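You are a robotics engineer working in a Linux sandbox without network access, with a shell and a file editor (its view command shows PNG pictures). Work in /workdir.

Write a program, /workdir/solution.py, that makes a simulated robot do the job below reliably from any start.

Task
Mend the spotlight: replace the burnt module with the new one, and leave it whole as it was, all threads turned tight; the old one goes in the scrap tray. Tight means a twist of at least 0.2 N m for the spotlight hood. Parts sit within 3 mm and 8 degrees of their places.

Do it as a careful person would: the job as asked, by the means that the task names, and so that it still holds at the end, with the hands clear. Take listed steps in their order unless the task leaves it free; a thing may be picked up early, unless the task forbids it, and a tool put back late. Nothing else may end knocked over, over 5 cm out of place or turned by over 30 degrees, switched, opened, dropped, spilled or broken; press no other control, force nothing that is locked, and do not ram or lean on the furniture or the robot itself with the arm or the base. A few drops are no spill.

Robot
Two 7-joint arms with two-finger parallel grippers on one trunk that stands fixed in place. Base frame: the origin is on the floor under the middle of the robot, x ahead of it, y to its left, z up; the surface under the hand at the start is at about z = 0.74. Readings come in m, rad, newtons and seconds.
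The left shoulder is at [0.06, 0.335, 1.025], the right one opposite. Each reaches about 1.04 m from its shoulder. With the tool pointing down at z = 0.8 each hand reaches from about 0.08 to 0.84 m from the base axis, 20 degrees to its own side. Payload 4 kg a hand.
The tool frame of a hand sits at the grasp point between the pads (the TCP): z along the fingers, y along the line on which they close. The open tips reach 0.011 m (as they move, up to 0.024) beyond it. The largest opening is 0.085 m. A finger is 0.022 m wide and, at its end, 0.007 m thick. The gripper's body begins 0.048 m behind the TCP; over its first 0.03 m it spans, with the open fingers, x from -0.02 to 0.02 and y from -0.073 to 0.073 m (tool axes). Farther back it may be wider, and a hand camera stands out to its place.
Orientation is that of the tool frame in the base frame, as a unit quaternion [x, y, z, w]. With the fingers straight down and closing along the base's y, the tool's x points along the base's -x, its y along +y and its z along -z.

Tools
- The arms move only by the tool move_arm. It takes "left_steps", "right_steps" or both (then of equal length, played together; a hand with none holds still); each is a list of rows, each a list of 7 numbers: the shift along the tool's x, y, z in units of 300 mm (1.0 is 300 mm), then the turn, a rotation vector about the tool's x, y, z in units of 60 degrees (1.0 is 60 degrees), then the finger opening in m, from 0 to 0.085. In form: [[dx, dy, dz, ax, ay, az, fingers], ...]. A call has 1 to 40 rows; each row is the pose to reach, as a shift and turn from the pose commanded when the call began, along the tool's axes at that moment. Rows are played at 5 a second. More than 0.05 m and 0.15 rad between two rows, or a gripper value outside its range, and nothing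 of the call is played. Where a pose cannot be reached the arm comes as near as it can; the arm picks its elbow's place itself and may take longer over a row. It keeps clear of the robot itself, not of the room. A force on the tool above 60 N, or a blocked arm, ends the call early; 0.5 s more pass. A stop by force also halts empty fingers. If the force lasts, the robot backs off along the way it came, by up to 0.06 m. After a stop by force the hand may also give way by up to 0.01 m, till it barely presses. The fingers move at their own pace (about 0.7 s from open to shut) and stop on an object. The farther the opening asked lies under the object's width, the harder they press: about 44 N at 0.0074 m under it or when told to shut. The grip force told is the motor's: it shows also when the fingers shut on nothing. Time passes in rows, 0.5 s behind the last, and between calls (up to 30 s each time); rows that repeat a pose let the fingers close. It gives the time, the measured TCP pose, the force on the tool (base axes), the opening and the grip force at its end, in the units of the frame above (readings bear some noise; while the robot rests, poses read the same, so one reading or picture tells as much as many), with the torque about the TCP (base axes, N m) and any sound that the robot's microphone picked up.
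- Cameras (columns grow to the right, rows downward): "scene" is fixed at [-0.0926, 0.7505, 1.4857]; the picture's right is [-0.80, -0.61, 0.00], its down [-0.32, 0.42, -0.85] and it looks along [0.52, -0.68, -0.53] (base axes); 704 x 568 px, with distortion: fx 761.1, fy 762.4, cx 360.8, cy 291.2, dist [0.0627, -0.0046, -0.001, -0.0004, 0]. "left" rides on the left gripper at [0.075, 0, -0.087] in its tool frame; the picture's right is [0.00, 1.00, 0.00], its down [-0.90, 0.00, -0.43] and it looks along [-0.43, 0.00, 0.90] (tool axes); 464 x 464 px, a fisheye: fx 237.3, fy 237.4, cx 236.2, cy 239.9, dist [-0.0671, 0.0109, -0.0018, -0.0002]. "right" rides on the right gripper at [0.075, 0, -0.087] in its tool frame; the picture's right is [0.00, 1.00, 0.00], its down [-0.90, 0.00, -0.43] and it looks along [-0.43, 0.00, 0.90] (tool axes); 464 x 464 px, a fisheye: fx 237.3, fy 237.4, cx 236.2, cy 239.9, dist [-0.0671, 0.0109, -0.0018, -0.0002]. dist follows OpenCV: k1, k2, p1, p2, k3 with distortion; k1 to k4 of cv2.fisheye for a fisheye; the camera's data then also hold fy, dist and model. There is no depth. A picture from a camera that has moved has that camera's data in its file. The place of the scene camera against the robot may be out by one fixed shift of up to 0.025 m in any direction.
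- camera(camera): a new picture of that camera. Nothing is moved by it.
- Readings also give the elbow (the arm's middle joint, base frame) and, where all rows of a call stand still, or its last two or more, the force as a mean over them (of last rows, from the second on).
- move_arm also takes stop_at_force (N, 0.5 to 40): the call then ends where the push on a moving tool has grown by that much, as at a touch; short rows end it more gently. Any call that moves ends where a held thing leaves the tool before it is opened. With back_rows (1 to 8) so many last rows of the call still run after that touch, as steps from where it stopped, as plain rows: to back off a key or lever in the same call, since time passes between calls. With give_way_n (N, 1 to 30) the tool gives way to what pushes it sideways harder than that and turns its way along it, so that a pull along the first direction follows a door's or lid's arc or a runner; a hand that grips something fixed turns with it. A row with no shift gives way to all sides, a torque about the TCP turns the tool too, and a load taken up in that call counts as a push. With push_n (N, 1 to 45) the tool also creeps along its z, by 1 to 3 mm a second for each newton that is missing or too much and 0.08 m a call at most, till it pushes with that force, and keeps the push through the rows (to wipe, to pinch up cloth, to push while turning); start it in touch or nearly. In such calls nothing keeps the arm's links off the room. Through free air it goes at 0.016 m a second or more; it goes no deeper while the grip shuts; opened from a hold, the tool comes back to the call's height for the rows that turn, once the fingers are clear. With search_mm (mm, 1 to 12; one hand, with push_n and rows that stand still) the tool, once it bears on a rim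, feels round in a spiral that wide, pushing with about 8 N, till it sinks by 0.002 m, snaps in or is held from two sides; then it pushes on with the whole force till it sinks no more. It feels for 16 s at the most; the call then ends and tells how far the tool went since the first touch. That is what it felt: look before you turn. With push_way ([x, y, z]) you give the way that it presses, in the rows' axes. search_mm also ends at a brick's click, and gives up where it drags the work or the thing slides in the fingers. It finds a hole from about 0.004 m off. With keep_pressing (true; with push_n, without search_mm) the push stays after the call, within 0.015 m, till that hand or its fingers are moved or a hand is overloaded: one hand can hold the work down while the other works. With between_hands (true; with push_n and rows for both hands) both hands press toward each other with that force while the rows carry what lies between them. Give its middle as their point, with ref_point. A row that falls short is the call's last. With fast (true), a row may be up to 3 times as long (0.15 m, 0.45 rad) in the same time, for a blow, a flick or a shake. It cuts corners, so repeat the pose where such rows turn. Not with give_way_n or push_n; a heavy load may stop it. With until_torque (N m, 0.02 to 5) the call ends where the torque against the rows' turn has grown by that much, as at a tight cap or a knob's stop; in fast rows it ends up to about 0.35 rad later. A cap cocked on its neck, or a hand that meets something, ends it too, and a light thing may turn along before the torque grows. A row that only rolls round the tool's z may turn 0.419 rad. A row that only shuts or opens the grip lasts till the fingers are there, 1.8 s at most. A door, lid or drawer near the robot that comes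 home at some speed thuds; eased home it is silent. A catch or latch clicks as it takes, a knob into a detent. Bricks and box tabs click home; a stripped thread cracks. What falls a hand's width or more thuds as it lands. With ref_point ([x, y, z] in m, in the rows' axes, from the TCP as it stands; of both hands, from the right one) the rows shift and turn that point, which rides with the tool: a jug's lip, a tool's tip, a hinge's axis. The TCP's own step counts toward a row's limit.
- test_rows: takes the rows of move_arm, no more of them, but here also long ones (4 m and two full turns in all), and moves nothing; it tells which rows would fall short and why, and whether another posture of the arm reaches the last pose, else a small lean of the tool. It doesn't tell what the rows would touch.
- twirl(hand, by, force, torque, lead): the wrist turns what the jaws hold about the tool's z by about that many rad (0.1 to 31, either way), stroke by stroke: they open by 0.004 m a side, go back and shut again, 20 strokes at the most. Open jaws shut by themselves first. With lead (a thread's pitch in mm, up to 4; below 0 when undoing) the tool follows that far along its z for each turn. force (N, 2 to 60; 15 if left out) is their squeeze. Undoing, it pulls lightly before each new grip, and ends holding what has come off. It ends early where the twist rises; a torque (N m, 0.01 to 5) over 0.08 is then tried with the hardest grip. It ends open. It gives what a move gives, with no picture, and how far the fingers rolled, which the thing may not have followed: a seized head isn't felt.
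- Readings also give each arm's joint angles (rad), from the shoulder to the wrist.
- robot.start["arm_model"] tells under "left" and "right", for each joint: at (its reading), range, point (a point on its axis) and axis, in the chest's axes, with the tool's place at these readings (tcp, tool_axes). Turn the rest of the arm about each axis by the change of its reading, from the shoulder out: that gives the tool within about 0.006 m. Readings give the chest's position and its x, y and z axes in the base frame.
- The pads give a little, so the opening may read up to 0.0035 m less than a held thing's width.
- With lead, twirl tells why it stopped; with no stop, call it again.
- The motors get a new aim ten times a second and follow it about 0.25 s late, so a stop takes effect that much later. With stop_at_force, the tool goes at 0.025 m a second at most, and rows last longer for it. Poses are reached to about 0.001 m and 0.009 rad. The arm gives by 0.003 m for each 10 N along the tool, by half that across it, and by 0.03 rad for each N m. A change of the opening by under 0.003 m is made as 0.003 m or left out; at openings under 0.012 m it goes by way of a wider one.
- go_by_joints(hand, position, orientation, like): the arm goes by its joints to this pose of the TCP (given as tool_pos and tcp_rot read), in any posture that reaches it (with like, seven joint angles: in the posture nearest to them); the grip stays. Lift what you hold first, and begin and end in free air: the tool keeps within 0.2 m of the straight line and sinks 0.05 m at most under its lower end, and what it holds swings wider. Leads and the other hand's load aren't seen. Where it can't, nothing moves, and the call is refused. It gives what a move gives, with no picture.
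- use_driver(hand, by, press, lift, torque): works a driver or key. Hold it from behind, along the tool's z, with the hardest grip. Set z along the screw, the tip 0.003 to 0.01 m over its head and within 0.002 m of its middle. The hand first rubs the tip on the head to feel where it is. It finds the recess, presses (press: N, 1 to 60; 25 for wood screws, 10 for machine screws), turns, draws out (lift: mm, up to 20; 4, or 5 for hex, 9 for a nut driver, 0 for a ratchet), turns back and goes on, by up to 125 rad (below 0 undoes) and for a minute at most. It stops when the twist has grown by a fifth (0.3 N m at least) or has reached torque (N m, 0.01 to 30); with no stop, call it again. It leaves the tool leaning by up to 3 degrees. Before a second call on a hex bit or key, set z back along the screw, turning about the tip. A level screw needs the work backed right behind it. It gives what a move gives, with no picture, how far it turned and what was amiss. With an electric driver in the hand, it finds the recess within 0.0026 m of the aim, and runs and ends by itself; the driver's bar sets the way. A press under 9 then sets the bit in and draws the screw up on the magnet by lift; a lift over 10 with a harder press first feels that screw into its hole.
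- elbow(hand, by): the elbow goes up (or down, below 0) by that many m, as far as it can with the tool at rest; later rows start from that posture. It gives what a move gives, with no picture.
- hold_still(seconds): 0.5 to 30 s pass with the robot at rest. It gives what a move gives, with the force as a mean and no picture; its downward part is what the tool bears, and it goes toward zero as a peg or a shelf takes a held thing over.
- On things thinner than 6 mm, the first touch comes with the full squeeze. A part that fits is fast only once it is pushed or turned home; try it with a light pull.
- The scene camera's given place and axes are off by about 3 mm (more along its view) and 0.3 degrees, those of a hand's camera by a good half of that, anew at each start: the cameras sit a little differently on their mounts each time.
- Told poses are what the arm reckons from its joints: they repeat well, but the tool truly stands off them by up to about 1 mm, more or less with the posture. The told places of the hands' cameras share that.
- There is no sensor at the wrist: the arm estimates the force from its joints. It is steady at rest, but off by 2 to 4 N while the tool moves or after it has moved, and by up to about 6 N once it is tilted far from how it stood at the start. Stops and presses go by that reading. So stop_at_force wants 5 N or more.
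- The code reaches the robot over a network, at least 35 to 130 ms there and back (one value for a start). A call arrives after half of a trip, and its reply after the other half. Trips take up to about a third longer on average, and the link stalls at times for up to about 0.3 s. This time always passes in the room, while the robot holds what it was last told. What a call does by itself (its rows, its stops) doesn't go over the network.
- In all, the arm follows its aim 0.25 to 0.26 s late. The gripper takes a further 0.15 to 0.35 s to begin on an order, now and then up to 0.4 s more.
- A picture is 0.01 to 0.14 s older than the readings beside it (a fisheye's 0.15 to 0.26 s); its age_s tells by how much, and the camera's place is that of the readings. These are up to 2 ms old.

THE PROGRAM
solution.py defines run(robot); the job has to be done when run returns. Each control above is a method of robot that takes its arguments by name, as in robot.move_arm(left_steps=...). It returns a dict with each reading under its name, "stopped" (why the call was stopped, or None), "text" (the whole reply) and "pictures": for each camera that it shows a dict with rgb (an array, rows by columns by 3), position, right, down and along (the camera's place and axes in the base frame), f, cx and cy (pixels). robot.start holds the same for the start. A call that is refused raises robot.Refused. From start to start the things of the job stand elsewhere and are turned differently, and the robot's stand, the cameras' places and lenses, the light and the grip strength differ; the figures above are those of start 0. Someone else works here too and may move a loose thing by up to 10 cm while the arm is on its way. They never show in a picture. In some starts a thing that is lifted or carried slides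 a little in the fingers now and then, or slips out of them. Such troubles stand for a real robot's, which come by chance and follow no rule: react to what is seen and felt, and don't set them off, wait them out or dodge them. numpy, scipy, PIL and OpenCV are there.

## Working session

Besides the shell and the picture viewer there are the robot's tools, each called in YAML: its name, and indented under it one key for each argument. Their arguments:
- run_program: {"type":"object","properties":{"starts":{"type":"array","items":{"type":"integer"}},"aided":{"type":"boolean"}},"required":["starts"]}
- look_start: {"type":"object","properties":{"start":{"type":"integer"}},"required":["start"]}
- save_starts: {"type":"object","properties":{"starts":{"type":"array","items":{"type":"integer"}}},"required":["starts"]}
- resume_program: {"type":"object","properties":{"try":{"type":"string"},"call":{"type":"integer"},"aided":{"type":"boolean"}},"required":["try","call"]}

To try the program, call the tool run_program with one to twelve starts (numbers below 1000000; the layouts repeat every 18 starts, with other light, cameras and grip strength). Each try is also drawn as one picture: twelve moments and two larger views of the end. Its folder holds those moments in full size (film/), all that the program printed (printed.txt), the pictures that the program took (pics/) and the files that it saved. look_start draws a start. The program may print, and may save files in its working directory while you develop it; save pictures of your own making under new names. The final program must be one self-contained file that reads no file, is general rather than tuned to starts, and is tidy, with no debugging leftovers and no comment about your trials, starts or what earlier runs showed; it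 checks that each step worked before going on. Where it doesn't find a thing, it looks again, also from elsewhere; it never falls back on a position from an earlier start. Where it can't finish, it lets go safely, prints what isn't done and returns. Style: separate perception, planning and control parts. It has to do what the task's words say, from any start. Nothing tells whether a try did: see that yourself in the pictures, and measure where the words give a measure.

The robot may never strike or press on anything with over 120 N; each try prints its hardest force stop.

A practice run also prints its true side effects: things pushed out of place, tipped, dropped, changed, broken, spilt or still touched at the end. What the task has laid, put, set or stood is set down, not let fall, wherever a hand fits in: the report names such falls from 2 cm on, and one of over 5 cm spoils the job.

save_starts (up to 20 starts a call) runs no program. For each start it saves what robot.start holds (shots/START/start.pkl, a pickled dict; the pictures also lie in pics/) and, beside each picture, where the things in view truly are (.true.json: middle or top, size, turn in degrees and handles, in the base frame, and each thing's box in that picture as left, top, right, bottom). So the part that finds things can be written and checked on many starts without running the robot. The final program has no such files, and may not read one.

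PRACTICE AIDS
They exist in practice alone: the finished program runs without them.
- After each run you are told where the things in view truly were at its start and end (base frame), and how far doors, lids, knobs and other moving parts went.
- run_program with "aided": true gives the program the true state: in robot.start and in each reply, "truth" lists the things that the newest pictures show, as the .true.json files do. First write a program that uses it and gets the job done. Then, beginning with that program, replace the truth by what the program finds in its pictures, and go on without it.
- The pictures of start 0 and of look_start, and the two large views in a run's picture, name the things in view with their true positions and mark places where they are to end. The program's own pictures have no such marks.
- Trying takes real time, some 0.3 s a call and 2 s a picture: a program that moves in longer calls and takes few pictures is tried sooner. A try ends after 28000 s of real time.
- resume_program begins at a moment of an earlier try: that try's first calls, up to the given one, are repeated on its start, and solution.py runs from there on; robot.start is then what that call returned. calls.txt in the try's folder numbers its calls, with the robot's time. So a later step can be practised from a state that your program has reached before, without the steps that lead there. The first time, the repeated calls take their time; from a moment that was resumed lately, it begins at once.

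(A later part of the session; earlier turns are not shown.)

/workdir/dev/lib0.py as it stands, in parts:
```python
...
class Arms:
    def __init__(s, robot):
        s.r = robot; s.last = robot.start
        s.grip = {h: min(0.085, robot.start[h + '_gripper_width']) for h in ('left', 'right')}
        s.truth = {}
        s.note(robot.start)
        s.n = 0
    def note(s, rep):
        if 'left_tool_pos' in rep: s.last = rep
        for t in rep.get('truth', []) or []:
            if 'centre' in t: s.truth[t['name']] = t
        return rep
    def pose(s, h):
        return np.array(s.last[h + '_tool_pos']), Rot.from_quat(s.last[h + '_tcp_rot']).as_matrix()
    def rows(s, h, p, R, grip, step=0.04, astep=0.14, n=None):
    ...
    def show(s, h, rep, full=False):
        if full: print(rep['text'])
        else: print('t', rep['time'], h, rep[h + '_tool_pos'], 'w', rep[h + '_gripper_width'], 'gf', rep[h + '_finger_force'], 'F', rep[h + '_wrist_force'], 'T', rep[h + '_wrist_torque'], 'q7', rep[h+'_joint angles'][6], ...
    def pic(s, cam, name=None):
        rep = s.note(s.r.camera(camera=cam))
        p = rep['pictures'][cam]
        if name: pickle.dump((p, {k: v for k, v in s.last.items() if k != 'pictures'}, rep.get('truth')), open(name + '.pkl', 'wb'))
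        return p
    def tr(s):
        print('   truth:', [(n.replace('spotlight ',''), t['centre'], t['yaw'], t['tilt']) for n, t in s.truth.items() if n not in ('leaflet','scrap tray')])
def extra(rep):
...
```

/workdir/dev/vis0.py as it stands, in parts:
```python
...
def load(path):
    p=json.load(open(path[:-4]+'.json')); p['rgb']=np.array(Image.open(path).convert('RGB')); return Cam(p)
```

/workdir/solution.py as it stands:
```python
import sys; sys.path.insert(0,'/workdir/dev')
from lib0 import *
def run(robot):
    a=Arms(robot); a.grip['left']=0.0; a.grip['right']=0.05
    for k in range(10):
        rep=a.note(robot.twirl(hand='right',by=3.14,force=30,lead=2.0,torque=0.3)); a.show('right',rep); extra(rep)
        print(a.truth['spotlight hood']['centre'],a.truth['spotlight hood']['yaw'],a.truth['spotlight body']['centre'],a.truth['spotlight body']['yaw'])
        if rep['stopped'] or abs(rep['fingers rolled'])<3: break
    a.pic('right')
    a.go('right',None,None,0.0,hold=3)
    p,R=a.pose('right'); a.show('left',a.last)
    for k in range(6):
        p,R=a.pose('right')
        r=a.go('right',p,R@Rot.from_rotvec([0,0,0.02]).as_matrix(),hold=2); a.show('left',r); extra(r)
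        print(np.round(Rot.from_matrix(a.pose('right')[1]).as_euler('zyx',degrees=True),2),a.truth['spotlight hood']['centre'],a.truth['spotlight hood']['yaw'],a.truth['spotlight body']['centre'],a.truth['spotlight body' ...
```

View /tmp/a.png

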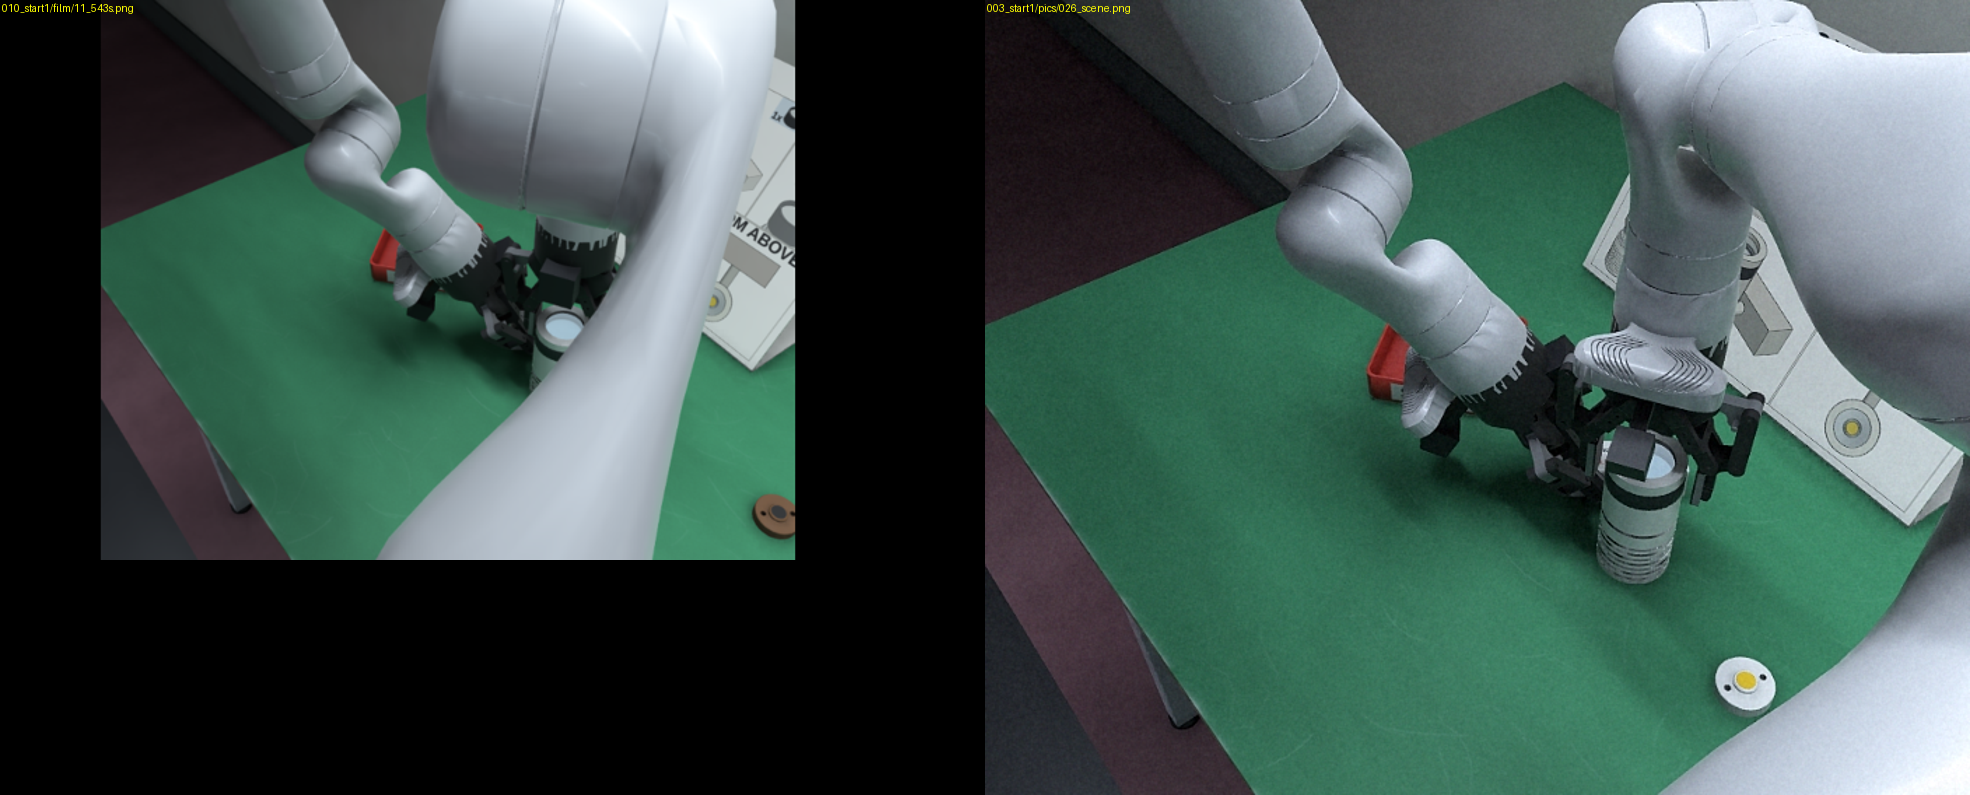

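```bash
cd /workdir; cat > dev/aided.py <<'E'
import numpy as np, pickle
from scipy.spatial.transform import Rotation as Rot
np.set_printoptions(suppress=True, precision=4)
D=np.radians; UP=np.array([0,0,1.0]); TABLE=0.74
def unit(a): return np.array([np.cos(a),np.sin(a),0.0])
def axes(yaw,lean=0.0):
    c,s=np.cos(yaw),np.sin(yaw)
    return np.array([[-c,-s,0],[-s,c,0],[0,0,-1.0]]).T@Rot.from_rotvec([0,-lean,0]).as_matrix()
def wrap(a): return (a+np.pi)%(2*np.pi)-np.pi
def at(p,z): return np.array([p[0],p[1],z])
class Link:
    def __init__(s,robot):
        s.r=robot; s.last=robot.start; s.truth={}; s.note(robot.start); s.n=0; s.log=[]
    def note(s,rep):
        if 'left_tool_pos' in rep: s.last=rep
        s.seen={t['name']:t for t in rep.get('truth',[]) if 'centre' in t}
        s.truth.update(s.seen)
        ex=[l for l in rep['text'].split('\n') if not l.startswith(('left','right','chest','time','taken','stopped: stopped in row','stopped in row'))]
        if ex: print('  !!',s.last['time'],ex)
        return rep
    def pic(s,cam,tag):
        p=s.note(s.r.camera(camera=cam))['pictures'][cam]
        s.log.append(dict(tag=tag,cam=cam,pic=p,read={k:v for k,v in s.last.items() if k not in('pictures','truth','text')},truth=s.seen))
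        return p
    def pos(s,n): return np.array(s.truth[n]['centre'])
class Arm:
    def __init__(s,L,name):
        s.L=L; s.name=name; s.sign=1 if name=='left' else -1
        s.shoulder=np.array([0.06,0.335*s.sign,1.025])
        s.p=s.pos; R=s.R; s.yaw=np.arctan2(-R[0,1],R[1,1]); s.lean=0.0; s.open=0.085
    pos=property(lambda s:np.array(s.L.last[s.name+'_tool_pos']))
    R=property(lambda s:Rot.from_quat(s.L.last[s.name+'_tcp_rot']).as_matrix())
    width=property(lambda s:s.L.last[s.name+'_gripper_width'])
    force=property(lambda s:np.array(s.L.last[s.name+'_wrist_force']))
    twist=property(lambda s:s.L.last[s.name+'_wrist_torque'][2])
    q=property(lambda s:s.L.last[s.name+'_joint angles'])
    def az(s,p): return np.arctan2(p[1]-s.shoulder[1],p[0]-s.shoulder[0])
    def easy(s,p,rho=20): return s.az(p)+s.sign*D(rho)
    def stretch(s,p,yaw=0,lean=0): return np.linalg.norm(p-0.3095*axes(yaw,lean)[:,2]-s.shoulder)
    def move(s,p=None,yaw=None,lean=None,open=None,step=0.04,turn=0.14,hold=0,**kw):
        a=np.array([*s.p,s.yaw,s.lean]); b=np.array([*(s.p if p is None else p),s.yaw if yaw is None else yaw,s.lean if lean is None else lean])
        if open is not None: s.open=open
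        n=max(1,int(np.ceil(max(np.linalg.norm((b-a)[:3])/step,np.linalg.norm((b-a)[3:])/turn))))
        way=[a+(b-a)*k/n for k in range(1,n+1)]+[b]*hold
        size=20 if abs(b[3]-a[3])>2.8 else 40
        for i in range(0,len(way),size):
            R0=axes(s.yaw,s.lean); part=way[i:i+size]
            rows=[[float(x) for x in (*(R0.T@(w[:3]-s.p)/0.3),*(Rot.from_matrix(R0.T@axes(w[3],w[4])).as_rotvec()/(np.pi/3)),s.open)] for w in part]
            rep=s.L.note(s.L.r.move_arm(**{s.name+'_steps':rows},**kw))
            s.p,s.yaw,s.lean=part[-1][:3],part[-1][3],part[-1][4]
            if rep['stopped']:
                if not kw: print('STOP',rep['stopped'])
                if 'until_torque' in kw:
                    R=s.R; s.yaw+=wrap(np.arctan2(-R[0,1],R[1,1])-s.yaw); s.p=s.pos; return True
                t=np.clip((s.pos-a[:3])@(b-a)[:3]/max(1e-9,np.sum((b-a)[:3]**2)),0,1); w=a+(b-a)*t
                s.p,s.yaw,s.lean=w[:3],w[3],w[4]
                return True
        e=s.pos-s.p; r=Rot.from_matrix(s.R@axes(s.yaw,s.lean).T).as_rotvec()
        if np.linalg.norm(e)>0.0025 or np.linalg.norm(r)>0.02: print('  OFF',s.name,s.L.last['time'],s.p,e*1000,r,s.q)
        return False
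    def fingers(s,w): s.move(open=w,hold=2)
    def travel(s,p,yaw,lean=0.0,z=0.9,open=None):
        if s.p[2]<z-0.002: s.move(at(s.p,z))
        s.move(at(p,max(z,p[2])),yaw,lean,open=open)
        if p[2]<z: s.move(p,hold=1)
    def home(s):
        p=np.array([0.36,0.33*s.sign,0.98]); s.travel(p,s.easy(p),z=0.92)
def run(robot):
    L=Link(robot)
    try: job(L)
    finally: pickle.dump(L.log,open('log.pkl','wb'))
def job(L):
    A={n:Arm(L,n) for n in('left','right')}
    for a in A.values():
        p=np.array([0.52,0.17*a.sign,1.02]); a.move(p,0.0,D(15),hold=1); 
    for a in A.values(): L.pic(a.name,'survey')
    c=L.pos('spotlight hood'); d0=D(L.truth['spotlight body']['yaw']+90)
    best=None
    for w,h in((A['right'],A['left']),(A['left'],A['right'])):
        st=w.stretch(at(c,0.905))
        if st>0.724: continue
        for d in [d0]+[h.sign*D(k) for k in range(40,90,5)]:
            yaw=d-h.sign*np.pi/2; p=at(c+0.078*unit(d)-0.045*unit(yaw),0.77)
            if not -D(15)<h.sign*(yaw-h.az(p))<D(60): continue
            tr=np.linalg.norm((L.pos('scrap tray')-c-0.078*unit(d))[:2])
            cost=abs(d-d0)+(0.3 if d!=d0 else 0)+20*max(0,st-0.69)+30*max(0,0.15-tr)
            if best is None or cost<best[0]: best=(cost,w,h,d)
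    _,w,h,d=best; print('worker',w.name,'d',np.degrees([d0,d]))
    h.home()
    def look(a,name,top,yaw,tag,z=0.92,lean=0.0,open=0.085):
        p=L.pos(name)
        for k in range(3):
            a.travel(at(p,top+0.045),yaw,lean,z=z if k==0 else top+0.045,open=open); L.pic(a.name,tag)
            q=L.pos(name)
            if np.linalg.norm((q-p)[:2])<0.008: return q
            print('MOVED',name,p,q); p=q
    for rho in (20,110,200): c=look(w,'spotlight hood',0.855,w.easy(c,rho),'calib',z=0.9)
    def turn_lamp(by):
        c=L.pos('spotlight hood'); y=w.easy(c,150)-by/2
        w.travel(at(c,0.9),y,z=0.9,open=0.085); w.move(at(c,0.847),step=0.02,hold=1); w.fingers(0.0); t=w.twist
        w.move(yaw=y+by,turn=0.1,hold=1); print('turn twist',t,w.twist); w.fingers(0.08); w.move(at(c,0.9)); L.pic(w.name,'turned')
    if d!=d0: turn_lamp(d-d0)
    def hold():
        c=L.pos('spotlight body'); d=D(L.truth['spotlight body']['yaw']+90); c=c-0.0335*unit(d)
        yaw=d-h.sign*np.pi/2; p=at(c+0.078*unit(d)-0.045*unit(yaw),0.77); back=axes(yaw,D(35))[:,2]
        h.travel(p-0.07*back,yaw,D(35),z=0.92,open=0.056); L.pic(h.name,'prehold')
        h.move(p,step=0.015,hold=1); L.pic(h.name,'athold'); h.fingers(0.0); print('hold',h.width,h.force,h.q)
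    def unhold():
        h.fingers(0.056); h.move(h.p-0.07*axes(h.yaw,h.lean)[:,2],step=0.02); h.home()
    w.move(at(c-0.05*unit(w.az(c)),0.93)); hold()
    lo,hi=sorted([w.easy(c,160),w.easy(c,280)])
    c=look(w,'spotlight hood',0.855,lo,'held',z=0.9)
    w.move(at(c,0.847),step=0.02,hold=1); L.pic(w.name,'athood')
    w.fingers(0.0); t0=w.twist
    for k in range(6):
        w.move(yaw=w.yaw+0.015,hold=1); print('break',round(w.twist-t0,2),end='; ')
    for k in range(10):
        w.fingers(0.0); t0=w.twist
        w.move(w.p+UP*0.002/3,yaw=hi if k<9 else lo+0.5,hold=1); print('undo',t0,w.twist,w.force,h.force,L.pos('spotlight hood'),L.truth['spotlight hood']['yaw'])
        if k<9: w.fingers(0.068); w.move(yaw=lo,turn=0.4)
    L.pic(w.name,'hood0')
    w.move(w.p+0.005*UP,step=0.002,hold=1); print('pull',w.force,h.force); L.pic(w.name,'hood5')
    w.move(at(w.p,0.905),step=0.012); L.pic(w.name,'hoodup')
    def spot(arms,near,taken):
        best=None
        for x in np.arange(0.36,0.64,0.02):
            for y in np.arange(-0.4,0.4,0.02):
                p=np.array([x,y,0.76])
                if any(a.stretch(at(p,0.9))>0.69 for a in arms): continue
                if any(np.linalg.norm((p-q)[:2])<r for q,r in taken): continue
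                cost=np.linalg.norm((p-near)[:2])+0.5*(x-0.36)
                if best is None or cost<best[0]: best=(cost,p)
        return best[1]
    def taken():
        out=[(c,0.14),(c+0.078*unit(d),0.14),(L.pos('scrap tray'),0.17),(L.pos('module'),0.11)]
        out+=[(L.pos(n),0.11) for n in('spotlight hood','reflector','burnt module') if n in L.truth]
        if h.p[2]<0.8: out+=[(h.p-k*unit(h.yaw),0.17) for k in(0.05,0.12,0.2)]
        return out
    def put(a,p,drop,yaw,opening,tag,z=0.905,lean=0.0):
        a.travel(at(p,p[2]+drop+0.015),yaw,lean,z=z); L.pic(a.name,tag+'_low')
        hit=a.move(at(p,p[2]+drop-0.006),step=0.003,stop_at_force=6); print('put',tag,hit,round(a.pos[2]-p[2]-drop,4),a.width)
        a.fingers(opening); a.move(a.p+0.045*UP); L.pic(a.name,tag+'_put')
    def pick(a,name,base,top,drop,yaw,opening,squeeze,tag,lean=0.0):
        p=look(a,name,top,yaw,tag+'_look',lean=lean,open=opening,z=0.9)
        a.move(at(p-drop*np.tan(lean)*0.8*unit(yaw),base+drop),step=0.015,hold=1); L.pic(a.name,tag+'_at')
        a.fingers(squeeze); L.pic(a.name,tag+'_shut'); a.move(a.p+0.015*UP,step=0.005); a.move(a.p+0.02*UP); L.pic(a.name,tag+'_up'); print('pick',tag,a.width,L.pos(name)-a.pos)
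    sp=spot([w],c,taken()); put(w,at(sp,TABLE),0.047,w.easy(sp),0.085,'hood')
    pick(w,'reflector',0.819,0.85,0.0235,w.easy(c),0.068,0.038,'stack')
    sp=spot([w],c,taken()); put(w,at(sp,TABLE),0.0235,w.easy(sp),0.07,'stack',z=0.88)
    pick(w,'burnt module',0.808,0.82,0.0245,w.easy(c),0.062,0.033,'burnt')
    unhold()
    tray=L.pos('scrap tray'); le=A['left']
    if w is not le:
        sp=spot([w,le],tray,taken()); put(w,at(sp,TABLE),0.0245,w.easy(sp),0.062,'relay',z=0.88); w.home()
        pick(le,'burnt module',TABLE,0.752,0.0245,le.easy(sp),0.062,0.033,'burnt2')
    le.travel(at(tray-0.03*unit(le.az(tray)),0.88),le.easy(tray),z=0.88); L.pic('left','tray'); tray=L.pos('scrap tray')
    put(le,at(tray,0.744),0.0245,le.easy(tray),0.054,'tray',z=0.85)
    if w is not le: le.home()
    m=L.pos('module')
    if w.stretch(at(m,0.8))>0.715:
        f=min(A.values(),key=lambda a:a.stretch(at(m,0.8)))
        lean=next(l for l in D([0,5,10,15,20,25]) if f.stretch(at(m,0.8),f.az(m),l)<0.715)
        if f is not w: w.home()
        pick(f,'module',TABLE,0.752,0.0245,f.az(m),0.062,0.033,'fetch',lean=lean)
        sp=spot([w,f],c,taken()); put(f,at(sp,TABLE),0.0245,f.az(sp),0.062,'fetch',z=0.88,lean=lean)
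        if f is not w: f.home()
        m=L.pos('module')
    look(w,'module',0.752,w.easy(m),'module_first',open=0.062,z=0.9); m=L.pos('module')
    delta=wrap(2*D(L.truth['spotlight body']['yaw']-L.truth['module']['yaw']))/2
    y1=w.easy(m); y2=y1+delta
    extra=max(0,D(10)-w.sign*(y2-w.az(c))); y1+=w.sign*extra; y2+=w.sign*extra
    pick(w,'module',TABLE,0.752,0.0245,y1,0.062,0.033,'module')
    def seat(name,base,drop,yaw,rise,tag):
        w.travel(at(c,base+drop+0.06),yaw,z=0.89); L.pic(w.name,tag+'_over')
        w.move(at(c,base+drop+rise+0.006),hold=1); L.pic(w.name,tag+'_near')
        for k in range(4):
            b=L.pos('spotlight body')-0.0335*unit(D(L.truth['spotlight body']['yaw']+90))
            t=b-(L.pos(name)-w.pos)
            w.move(at(t,base+drop+rise+0.005),hold=1)
            w.move(at(t,base+drop-0.006),step=0.002,stop_at_force=6); print('seat',tag,round(w.pos[2]-base-drop,4),L.pos(name),w.width); L.pic(w.name,tag+'_down')
            if w.pos[2]<base+drop+0.0015: return
            w.move(at(w.p,base+drop+rise+0.005))
    c=L.pos('spotlight body')-0.0335*unit(D(L.truth['spotlight body']['yaw']+90))
    seat('module',0.808,0.0245,y2,0.007,'module'); w.fingers(0.062); w.move(w.p+0.04*UP); L.pic(w.name,'module_done')
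    pick(w,'reflector',TABLE,0.771,0.0235,w.easy(L.pos('reflector')),0.068,0.038,'stack2')
    seat('reflector',0.819,0.0235,w.easy(c),0.003,'stack2'); w.fingers(0.068); w.move(w.p+0.05*UP); L.pic(w.name,'stack_done')
    w.travel(at(L.pos('spotlight hood'),0.9),w.easy(L.pos('spotlight hood')),z=0.9); hold()
    pick(w,'spotlight hood',TABLE,0.795,0.047,w.easy(L.pos('spotlight hood'),160),0.085,0.0,'hood2')
    w.travel(at(c,0.906),hi,z=0.906); L.pic(w.name,'hood2_over')
    b=L.pos('spotlight body')-0.0335*unit(D(L.truth['spotlight body']['yaw']+90)); t=b-(L.pos('spotlight hood')-w.pos)
    w.move(at(t,0.903),hold=1); w.move(at(t,0.845),step=0.003,stop_at_force=6); print('hood on',w.pos,L.pos('spotlight hood'),L.truth['spotlight hood']['yaw']); L.pic(w.name,'hood2_down')
    for k in range(13):
        w.fingers(0.0); t0=w.twist; y0=w.yaw
        st=w.move(w.p-UP*0.002/3,yaw=lo,turn=0.1,until_torque=0.25); print('do',st,round(np.degrees(w.yaw-y0)),t0,w.twist,w.force,h.force,L.pos('spotlight hood'),L.truth['spotlight hood']['yaw'])
        if st: break
        w.fingers(0.068); w.move(yaw=hi,turn=0.4)
    for k in range(4):
        w.move(yaw=w.yaw-0.015,hold=1); print('tight',w.twist,L.truth['spotlight hood']['yaw'],L.truth['spotlight body']['yaw'],end='; ')
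    w.fingers(0.08); w.move(at(w.p,0.9)); L.pic(w.name,'hood_done'); unhold()
    if d!=d0: turn_lamp(d0-d)
    w.home(); print('end',[(n,t['centre'],t['yaw'],t['tilt']) for n,t in L.truth.items()])
E
cp dev/aided.py solution.py
```

```text
(no output)
```

run_program:
  starts: [1,11]
  aided: true

```text
start 1: the program ran to its end; ended at 430 s after 278 calls; force stops 0; side effects: none; picture: runs/011_start1/film.png
truly, at the start (base frame, m): spotlight body middle [0.584, 0.048, 0.777], turned -39.0 degrees; module middle [0.541, -0.113, 0.747], turned -22.0 degrees; spotlight lens middle [0.563, 0.022, 0.844], turned -39.0 degrees; spotlight hood middle [0.563, 0.022, 0.827], turned -39.0 degrees; scrap tray top [0.582, 0.285, 0.744], turned -52.0 degrees; scrap tray middle [0.582, 0.285, 0.756], turned -52.0 degrees; leaflet middle [0.865, 0.103, 0.873], turned -94.0 degrees
truly, at the end (base frame, m): spotlight body middle [0.579, 0.046, 0.777], turned -35.0 degrees; module middle [0.56, 0.019, 0.815], turned -35.0 degrees; reflector middle [0.56, 0.019, 0.83], turned -35.0 degrees; spotlight lens middle [0.56, 0.019, 0.844], turned -35.0 degrees; spotlight hood middle [0.56, 0.019, 0.828], turned -50.0 degrees; burnt module middle [0.583, 0.283, 0.751], turned -1.0 degrees; scrap tray top [0.582, 0.285, 0.744], turned -52.0 degrees; scrap tray middle [0.582, 0.285, 0.756], turned -52.0 degrees
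.4 0.8] [0.562 0.021 0.829] -155.0
undo 0.16 0.2 [ 2.3 -0.8  0.9] [0.  0.6 0.2] [0.562 0.021 0.83 ] -35.0
undo 0.19 0.23 [-0.1 -0.8  1. ] [1.1 1.4 1.4] [0.562 0.021 0.83 ] 85.0
undo 0.18 0.27 [0.  1.1 1. ] [0.4 0.7 2.2] [0.562 0.021 0.831] -155.0
undo 0.18 0.12 [-1.9 -0.3  0.9] [1.1 1.4 1.8] [0.563 0.021 0.832] -35.0
undo 0.22 0.03 [-1.7 -1.7  4.3] [1.1 1.2 1.4] [0.563 0.021 0.832] 85.0
undo 0.16 0.18 [1.3 0.2 1.4] [1.  1.8 0.9] [0.562 0.021 0.833] -154.0
undo 0.13 0.06 [ 0.1 -0.2  1.9] [0.7 0.4 1.1] [0.562 0.021 0.834] -34.0
undo 0.09 0.08 [-1.2  0.8  0.2] [1.4 1.  1.1] [0.562 0.021 0.834] -5.0
pull [-0.3  0.9 -1. ] [1.1 1.5 1.7]
put hood True 0.0002 0.0572
pick stack 0.0464 [ 0.0004  0.0001 -0.0123]
put stack True 0.0003 0.0464
pick burnt 0.042 [-0.0001  0.0004 -0.0173]
put relay True 0.0002 0.042
pick burnt2 0.042 [ 0.     -0.0004 -0.0186]
put tray True 0.0004 0.042
pick module 0.0416 [-0.0008  0.0006 -0.0174]
seat module 0.0003 [0.562 0.019 0.815] 0.0416
pick stack2 0.0464 [ 0.0001  0.0005 -0.0119]
seat stack2 -0.0002 [0.562 0.02  0.83 ] 0.0464
hold 0.036 [2.  0.8 0.5] [0.459, 0.78, 0.204, 2.079, 0.775, -0.417, 2.574]
pick hood2 0.0572 [ 0.0003  0.0004 -0.0192]
hood on [0.5593 0.0181 0.8528] [0.56  0.019 0.833] -133.0
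do False -120 0.4 0.31 [1.1 0.5 1.7] [ 1.4 -0.9  1.5] [0.56  0.018 0.833] 106.0
do False -120 0.13 0.19 [0.2 3.1 1. ] [ 1.8 -1.4  1.2] [0.56  0.018 0.832] -14.0
do False -120 0.13 0.15 [-0.8  2.8  2.2] [ 1.9 -1.1  0.7] [0.56  0.018 0.831] -134.0
do False -120 0.22 0.31 [0.4 2.9 0. ] [ 2.5 -1.   1.4] [0.56  0.018 0.831] 106.0
do False -120 0.12 0.27 [-1.6  4.1  0.9] [ 2.7 -2.2  1.7] [0.56  0.018 0.83 ] -15.0
do False -120 0.25 0.19 [-0.6  3.6  1.1] [ 1.9 -1.   2.4] [0.56  0.018 0.83 ] -135.0
do False -120 0.26 0.09 [-1.   3.   1.4] [ 1.3 -1.8  2.1] [0.56  0.018 0.829] 105.0
do False -120 0.2 0.23 [-0.4  4.1  2.2] [ 1.2 -1.3  1.7] [0.56  0.018 0.828] -15.0
do True -27 0.1 0.14 [-1.3  0.5  1.6] [ 0.5 -0.1  1.5] [0.56  0.019 0.828] -43.0
tight 0.17 -44.0 -35.0; tight 0.21 -45.0 -35.0; tight 0.18 -46.0 -35.0; tight 0.19 -46.0 -35.0; turn twist 0.14 0.26
end [('spotlight body', [0.579, 0.046, 0.777], -35.0, 0), ('module', [0.56, 0.019, 0.815], -35.0, 0), ('spotlight lens', [0.56, 0.019, 0.844], -35.0, 0), ('spotlight hood', [0.56, 0.019, 0.828], -50.0, 0), ('scrap tray', [0.582, 0.285, 0.756], -52.0, 0), ('leaflet', [0.865, 0.103, 0.873], -94.0, 0), ('reflector', [0.56, 0.019, 0.83], -35.0, 0), ('burnt module', [0.583, 0.283, 0.751], -1.0, 0)]

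start 11: the program crashed; ended at 157 s after 87 calls; force stops 0; side effects: none; picture: runs/011_start11/film.png
truly, at the start (base frame, m): spotlight body middle [0.743, 0.112, 0.777], turned -69.0 degrees; module middle [0.682, -0.094, 0.747], turned -40.0 degrees; spotlight lens middle [0.712, 0.1, 0.844], turned -69.0 degrees; spotlight hood middle [0.712, 0.1, 0.827], turned -69.0 degrees; scrap tray top [0.67, 0.312, 0.744], turned -60.0 degrees; scrap tray middle [0.67, 0.312, 0.756], turned -60.0 degrees
truly, at the end (base frame, m): spotlight body middle [0.798, 0.102, 0.777], turned -60.0 degrees; module middle [0.682, -0.094, 0.747], turned -40.0 degrees; spotlight lens middle [0.77, 0.086, 0.844], turned -60.0 degrees; spotlight hood middle [0.769, 0.086, 0.827], turned -60.0 degrees; scrap tray top [0.67, 0.312, 0.744], turned -60.0 degrees; leaflet middle [0.965, -0.005, 0.873], turned -95.0 degrees; scrap tray middle [0.67, 0.312, 0.756], turned -60.0 degrees
.827] -60.0
  OFF left 136.1 [0.769 0.086 0.853] [-140.4   36.1    4.5] [-0.0387 -0.017   2.017 ] [0.892, 1.377, 1.752, 1.222, -1.463, 1.773, -3.058]
  OFF left 138.3 [0.769 0.086 0.853] [-139.6   35.9    5.9] [-0.0375 -0.0194  2.0174] [0.586, 0.867, 0.482, 1.201, -0.393, 1.127, -1.421]
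  OFF left 140.5 [0.769 0.086 0.853] [-140.    36.3    4.7] [-0.0383 -0.0217  2.0158] [0.588, 0.867, 0.483, 1.204, -0.396, 1.124, -1.417]
  OFF left 142.0 [0.769  0.086  0.8537] [-140.8      36.        4.4333] [-0.0377 -0.0179  2.0209] [0.639, 0.885, 0.595, 1.21, -0.49, 1.15, -1.861]
undo -0.09 -0.14 [-0.7 -0.7 -2. ] [-0.1 -0.2  0.2] [0.769 0.086 0.827] -60.0
  OFF left 143.4 [0.769  0.086  0.8587] [-140.6      35.8       4.5333] [-0.0401 -0.0176  2.0193] [0.639, 0.88, 0.597, 1.204, -0.487, 1.159, -1.862]
pull [-0.9 -0.2 -1.7] [-0.1 -0.2  0.2]
  OFF left 145.0 [0.769 0.086 0.905] [-142.5   36.2    4.8] [-0.0401 -0.0176  2.0193] [0.641, 0.827, 0.613, 1.147, -0.457, 1.26, -1.887]
  OFF left 150.8 [0.62  0.08  0.905] [ 74.7 -88.9   7. ] [-0.0437 -0.0198  2.0185] [0.496, 1.283, 0.082, 0.038, -0.066, 1.784, 0.714]
  OFF left 152.3 [0.62  0.08  0.802] [ 80.2 -90.1   7.7] [-0.0341 -0.0177  2.017 ] [0.503, 1.274, 0.061, 0.389, -0.047, 1.45, 0.723]
  OFF left 154.5 [0.62  0.08  0.781] [ 80.4 -89.8   7.4] [-0.0341 -0.0177  2.017 ] [0.503, 1.29, 0.061, 0.421, -0.045, 1.403, 0.723]
put hood False 0.0014 0.0
  OFF left 156.4 [0.62  0.08  0.781] [ 80.5 -89.8   7.7] [-0.0341 -0.0177  2.017 ] [0.503, 1.288, 0.061, 0.421, -0.045, 1.403, 0.723]
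  OFF left 157.4 [0.62  0.08  0.826] [ 79.5 -89.6   7.1] [-0.0341 -0.0177  2.017 ] [0.501, 1.258, 0.059, 0.349, -0.044, 1.504, 0.721]
Traceback (most recent call last):
  File "solution.py", line 70, in run
    try: job(L)
         ~~~^^^
  File "solution.py", line 148, in job
    pick(w,'reflector',0.819,0.85,0.0235,w.easy(c),0.068,0.038,'stack')
    ~~~~^^^^^^^^^^^^^^^^^^^^^^^^^^^^^^^^^^^^^^^^^^^^^^^^^^^^^^^^^^^^^^^
  File "solution.py", line 144, in pick
    p=look(a,name,top,yaw,tag+'_look',lean=lean,open=opening,z=0.9)
  File "solution.py", line 91, in look
    p=L.pos(name)
  File "solution.py", line 25, in pos
    def pos(s,n): return np.array(s.truth[n]['centre'])
                                  ~~~~~~~^^^
KeyError: 'reflector'
```

```bash
cd /workdir; ls runs; cut -c1-260 runs/011_start1/printed.txt
```

```text
002_start1
003_start1
004_start1
005_start1
006_start1
007_start1
008_start1
009_start1
010_start1
011_start1
011_start11
worker right d [51. 55.]
turn twist 0.27 0.01
hold 0.036 [2.7 0.9 1.1] [0.414, 0.775, 0.147, 2.08, 0.712, -0.394, 2.658]
break -0.15; break -0.27; break -0.35; break -0.34; break -0.25; break -0.33; undo -0.14 0.18 [0.6 0.9 1.9] [1.4 0.4 0.9] [0.562 0.021 0.828] 85.0
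undo 0.26 0.14 [1.4 0.8 0.3] [1.3 0.4 0.8] [0.562 0.021 0.829] -155.0
undo 0.16 0.2 [ 2.3 -0.8  0.9] [0.  0.6 0.2] [0.562 0.021 0.83 ] -35.0
undo 0.19 0.23 [-0.1 -0.8  1. ] [1.1 1.4 1.4] [0.562 0.021 0.83 ] 85.0
undo 0.18 0.27 [0.  1.1 1. ] [0.4 0.7 2.2] [0.562 0.021 0.831] -155.0
undo 0.18 0.12 [-1.9 -0.3  0.9] [1.1 1.4 1.8] [0.563 0.021 0.832] -35.0
undo 0.22 0.03 [-1.7 -1.7  4.3] [1.1 1.2 1.4] [0.563 0.021 0.832] 85.0
undo 0.16 0.18 [1.3 0.2 1.4] [1.  1.8 0.9] [0.562 0.021 0.833] -154.0
undo 0.13 0.06 [ 0.1 -0.2  1.9] [0.7 0.4 1.1] [0.562 0.021 0.834] -34.0
undo 0.09 0.08 [-1.2  0.8  0.2] [1.4 1.  1.1] [0.562 0.021 0.834] -5.0
pull [-0.3  0.9 -1. ] [1.1 1.5 1.7]
put hood True 0.0002 0.0572
pick stack 0.0464 [ 0.0004  0.0001 -0.0123]
put stack True 0.0003 0.0464
pick burnt 0.042 [-0.0001  0.0004 -0.0173]
put relay True 0.0002 0.042
pick burnt2 0.042 [ 0.     -0.0004 -0.0186]
put tray True 0.0004 0.042
pick module 0.0416 [-0.0008  0.0006 -0.0174]
seat module 0.0003 [0.562 0.019 0.815] 0.0416
pick stack2 0.0464 [ 0.0001  0.0005 -0.0119]
seat stack2 -0.0002 [0.562 0.02  0.83 ] 0.0464
hold 0.036 [2.  0.8 0.5] [0.459, 0.78, 0.204, 2.079, 0.775, -0.417, 2.574]
pick hood2 0.0572 [ 0.0003  0.0004 -0.0192]
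hood on [0.5593 0.0181 0.8528] [0.56  0.019 0.833] -133.0
do False -120 0.4 0.31 [1.1 0.5 1.7] [ 1.4 -0.9  1.5] [0.56  0.018 0.833] 106.0
do False -120 0.13 0.19 [0.2 3.1 1. ] [ 1.8 -1.4  1.2] [0.56  0.018 0.832] -14.0
do False -120 0.13 0.15 [-0.8  2.8  2.2] [ 1.9 -1.1  0.7] [0.56  0.018 0.831] -134.0
do False -120 0.22 0.31 [0.4 2.9 0. ] [ 2.5 -1.   1.4] [0.56  0.018 0.831] 106.0
do False -120 0.12 0.27 [-1.6  4.1  0.9] [ 2.7 -2.2  1.7] [0.56  0.018 0.83 ] -15.0
do False -120 0.25 0.19 [-0.6  3.6  1.1] [ 1.9 -1.   2.4] [0.56  0.018 0.83 ] -135.0
do False -120 0.26 0.09 [-1.   3.   1.4] [ 1.3 -1.8  2.1] [0.56  0.018 0.829] 105.0
do False -120 0.2 0.23 [-0.4  4.1  2.2] [ 1.2 -1.3  1.7] [0.56  0.018 0.828] -15.0
do True -27 0.1 0.14 [-1.3  0.5  1.6] [ 0.5 -0.1  1.5] [0.56  0.019 0.828] -43.0
tight 0.17 -44.0 -35.0; tight 0.21 -45.0 -35.0; tight 0.18 -46.0 -35.0; tight 0.19 -46.0 -35.0; turn twist 0.14 0.26
end [('spotlight body', [0.579, 0.046, 0.777], -35.0, 0), ('module', [0.56, 0.019, 0.815], -35.0, 0), ('spotlight lens', [0.56, 0.019, 0.844], -35.0, 0), ('spotlight hood', [0.56, 0.019, 0.828], -50.0, 0), ('scrap tray', [0.582, 0.285, 0.756], -52.0, 0), ('lea
```

```bash
cd /workdir; cut -c1-220 runs/011_start11/printed.txt | head -16; ls -la --time-style=full-iso runs/011_start1 runs/011_start11; ls -la --time-style=full-iso runs/011_start1/pics | sed -n '4,6p;$p'; python3 - <<'E'
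import pickle
for e in pickle.load(open('runs/011_start11/log.pkl','rb'))[:9]:
    print(e['tag'],e['read']['time'],e['read'][e['cam']+'_tool_pos'],[(n,t['centre'],t['yaw']) for n,t in e['truth'].items() if 'hood' in n])
E
```

```text
worker left d [ 21. -50.]
  OFF left 8.4 [0.712 0.1   0.9  ] [-19.6   7.3  11.7] [ 0.002  -0.026  -0.0011] [0.684, 1.29, 1.707, 0.733, -1.48, 1.841, -3.063]
  OFF left 9.2 [0.712 0.1   0.9  ] [-20.1   6.1  12.1] [ 0.0236 -0.0204 -1.5698] [0.688, 1.29, 1.707, 0.737, -1.478, 1.841, -3.063]
  OFF left 10.1 [0.712 0.1   0.9  ] [-20.7   5.4  12. ] [ 0.044   0.0032 -3.1404] [0.689, 1.29, 1.707, 0.738, -1.478, 1.841, -3.063]
  OFF left 11.1 [0.712 0.1   0.9  ] [-20.8   5.5  11.2] [ 0.0506 -0.     -3.138 ] [0.696, 1.285, 1.686, 0.754, -1.457, 1.826, -2.805]
  OFF left 12.4 [0.712 0.1   0.847] [-19.9   5.4  11.5] [ 0.0506 -0.     -3.136 ] [0.728, 1.363, 1.681, 0.843, -1.492, 1.759, -2.761]
STOP stopped in row 1 (left hand): the held thing left the tool; the commanded pose is now the measured one
  OFF left 17.2 [0.712 0.1   0.847] [-19.9   5.8  10.9] [ 0.0401 -0.0028 -3.1367] [0.721, 1.354, 1.656, 0.831, -1.471, 1.754, -1.527]
turn twist -0.16 -0.06
  OFF left 19.2 [0.712 0.1   0.847] [-19.4   5.8  10.6] [ 0.0424 -0.0049 -3.1367] [0.719, 1.354, 1.655, 0.831, -1.471, 1.752, -1.527]
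  OFF left 20.3 [0.712 0.1   0.9  ] [-21.5   6.6  10.8] [ 0.0424 -0.0049 -3.1367] [0.691, 1.283, 1.682, 0.749, -1.456, 1.829, -1.567]
  OFF left 22.0 [0.665 0.117 0.93 ] [ 64.6379 -25.1539   8.6   ] [ 0.0535 -0.0067 -3.1365] [0.379, 1.244, 1.581, 0.037, -1.56, 1.864, -1.993]
  OFF right 25.5 [0.8791 0.0505 0.92  ] [-236.8133 -172.1076   27.    ] [-0.2885  0.008  -1.0926] [-0.255, 1.443, -2.051, 1.307, 1.595, 1.731, 3.061]
  OFF right 26.8 [0.8791 0.0505 0.8273] [-251.1133 -192.8076   31.0594] [-0.2879  0.0047 -1.0918] [-0.346, 1.602, -1.99, 1.497, 1.682, 1.653, 3.018]
  OFF right 28.6 [0.859  0.0853 0.77  ] [-217.7381 -208.3789   22.    ] [-0.2887  0.0074 -1.0909] [-0.316, 1.698, -1.916, 1.475, 1.777, 1.564, 3.035]
  OFF right 30.8 [0.859  0.0853 0.77  ] [-217.8381 -208.4789   22.2   ] [-0.2879  0.0047 -1.0918] [-0.316, 1.698, -1.916, 1.475, 1.777, 1.564, 3.035]
runs/011_start1:
total 39844
drwxr-xr-x  4 agent agent     4096 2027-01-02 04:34:34.922738656 +0000 .
drwxr-xr-x 13 agent agent     4096 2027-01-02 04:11:34.514688203 +0000 ..
-rw-r--r--  1 agent agent     5543 1970-01-01 00:00:00.000000000 +0000 calls.txt
drwxr-xr-x  2 agent agent     4096 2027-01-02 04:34:34.902738655 +0000 film
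-rw-r--r--  1 agent agent  1190967 1970-01-01 00:00:00.000000000 +0000 film.png
-rw-r--r--  1 agent agent 39559932 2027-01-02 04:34:09.938737743 +0000 log.pkl
drwxr-xr-x  2 agent agent     4096 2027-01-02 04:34:05.185872914 +0000 pics
-rw-r--r--  1 agent agent     2803 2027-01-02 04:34:09.917210462 +0000 printed.txt
-rw-r--r--  1 agent agent    12595 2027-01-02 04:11:34.522312500 +0000 solution.py

runs/011_start11:
total 10572
drwxr-xr-x  4 agent agent    4096 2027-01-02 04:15:17.918696368 +0000 .
drwxr-xr-x 13 agent agent    4096 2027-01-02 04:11:34.514688203 +0000 ..
-rw-r--r--  1 agent agent    1635 1970-01-01 00:00:00.000000000 +0000 calls.txt
drwxr-xr-x  2 agent agent    4096 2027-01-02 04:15:17.894696367 +0000 film
-rw-r--r--  1 agent agent 1045402 1970-01-01 00:00:00.000000000 +0000 film.png
-rw-r--r--  1 agent agent 9724306 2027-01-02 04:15:08.150696011 +0000 log.pkl
drwxr-xr-x  2 agent agent    4096 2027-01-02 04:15:08.116561478 +0000 pics
-rw-r--r--  1 agent agent   11455 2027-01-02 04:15:08.150696011 +0000 printed.txt
-rw-r--r--  1 agent agent   12595 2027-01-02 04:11:33.522007389 +0000 solution.py
-rw-r--r-- 1 agent agent    271 1970-01-01 00:00:00.000000000 +0000 000_left.json
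-rw-r--r-- 1 agent agent 336514 1970-01-01 00:00:00.000000000 +0000 000_left.png
-rw-r--r-- 1 agent agent    274 1970-01-01 00:00:00.000000000 +0000 000_right.json
-rw-r--r-- 1 agent agent 286330 1970-01-01 00:00:00.000000000 +0000 316_right.png
survey 3.5 [0.5202, 0.1696, 1.02] [('spotlight hood', [0.712, 0.1, 0.827], -69.0)]
survey 3.5 [0.5193, -0.1703, 1.0202] [('spotlight hood', [0.712, 0.1, 0.827], -69.0)]
calib 8.4 [0.6924, 0.1073, 0.9117] [('spotlight hood', [0.712, 0.1, 0.827], -69.0)]
calib 9.2 [0.6919, 0.1061, 0.9121] [('spotlight hood', [0.712, 0.1, 0.827], -69.0)]
calib 10.1 [0.6913, 0.1054, 0.912] [('spotlight hood', [0.712, 0.1, 0.827], -69.0)]
turned 20.3 [0.6905, 0.1066, 0.9108] [('spotlight hood', [0.769, 0.086, 0.827], -60.0)]
prehold 26.8 [0.628, -0.1423, 0.8584] [('spotlight hood', [0.769, 0.086, 0.827], -60.0)]
athold 28.6 [0.6413, -0.1231, 0.792] [('spotlight hood', [0.769, 0.086, 0.827], -60.0)]
held 32.9 [0.6268, 0.1219, 0.9044] [('spotlight hood', [0.769, 0.086, 0.827], -60.0)]
```

View /workdir/runs/011_start11/film.png

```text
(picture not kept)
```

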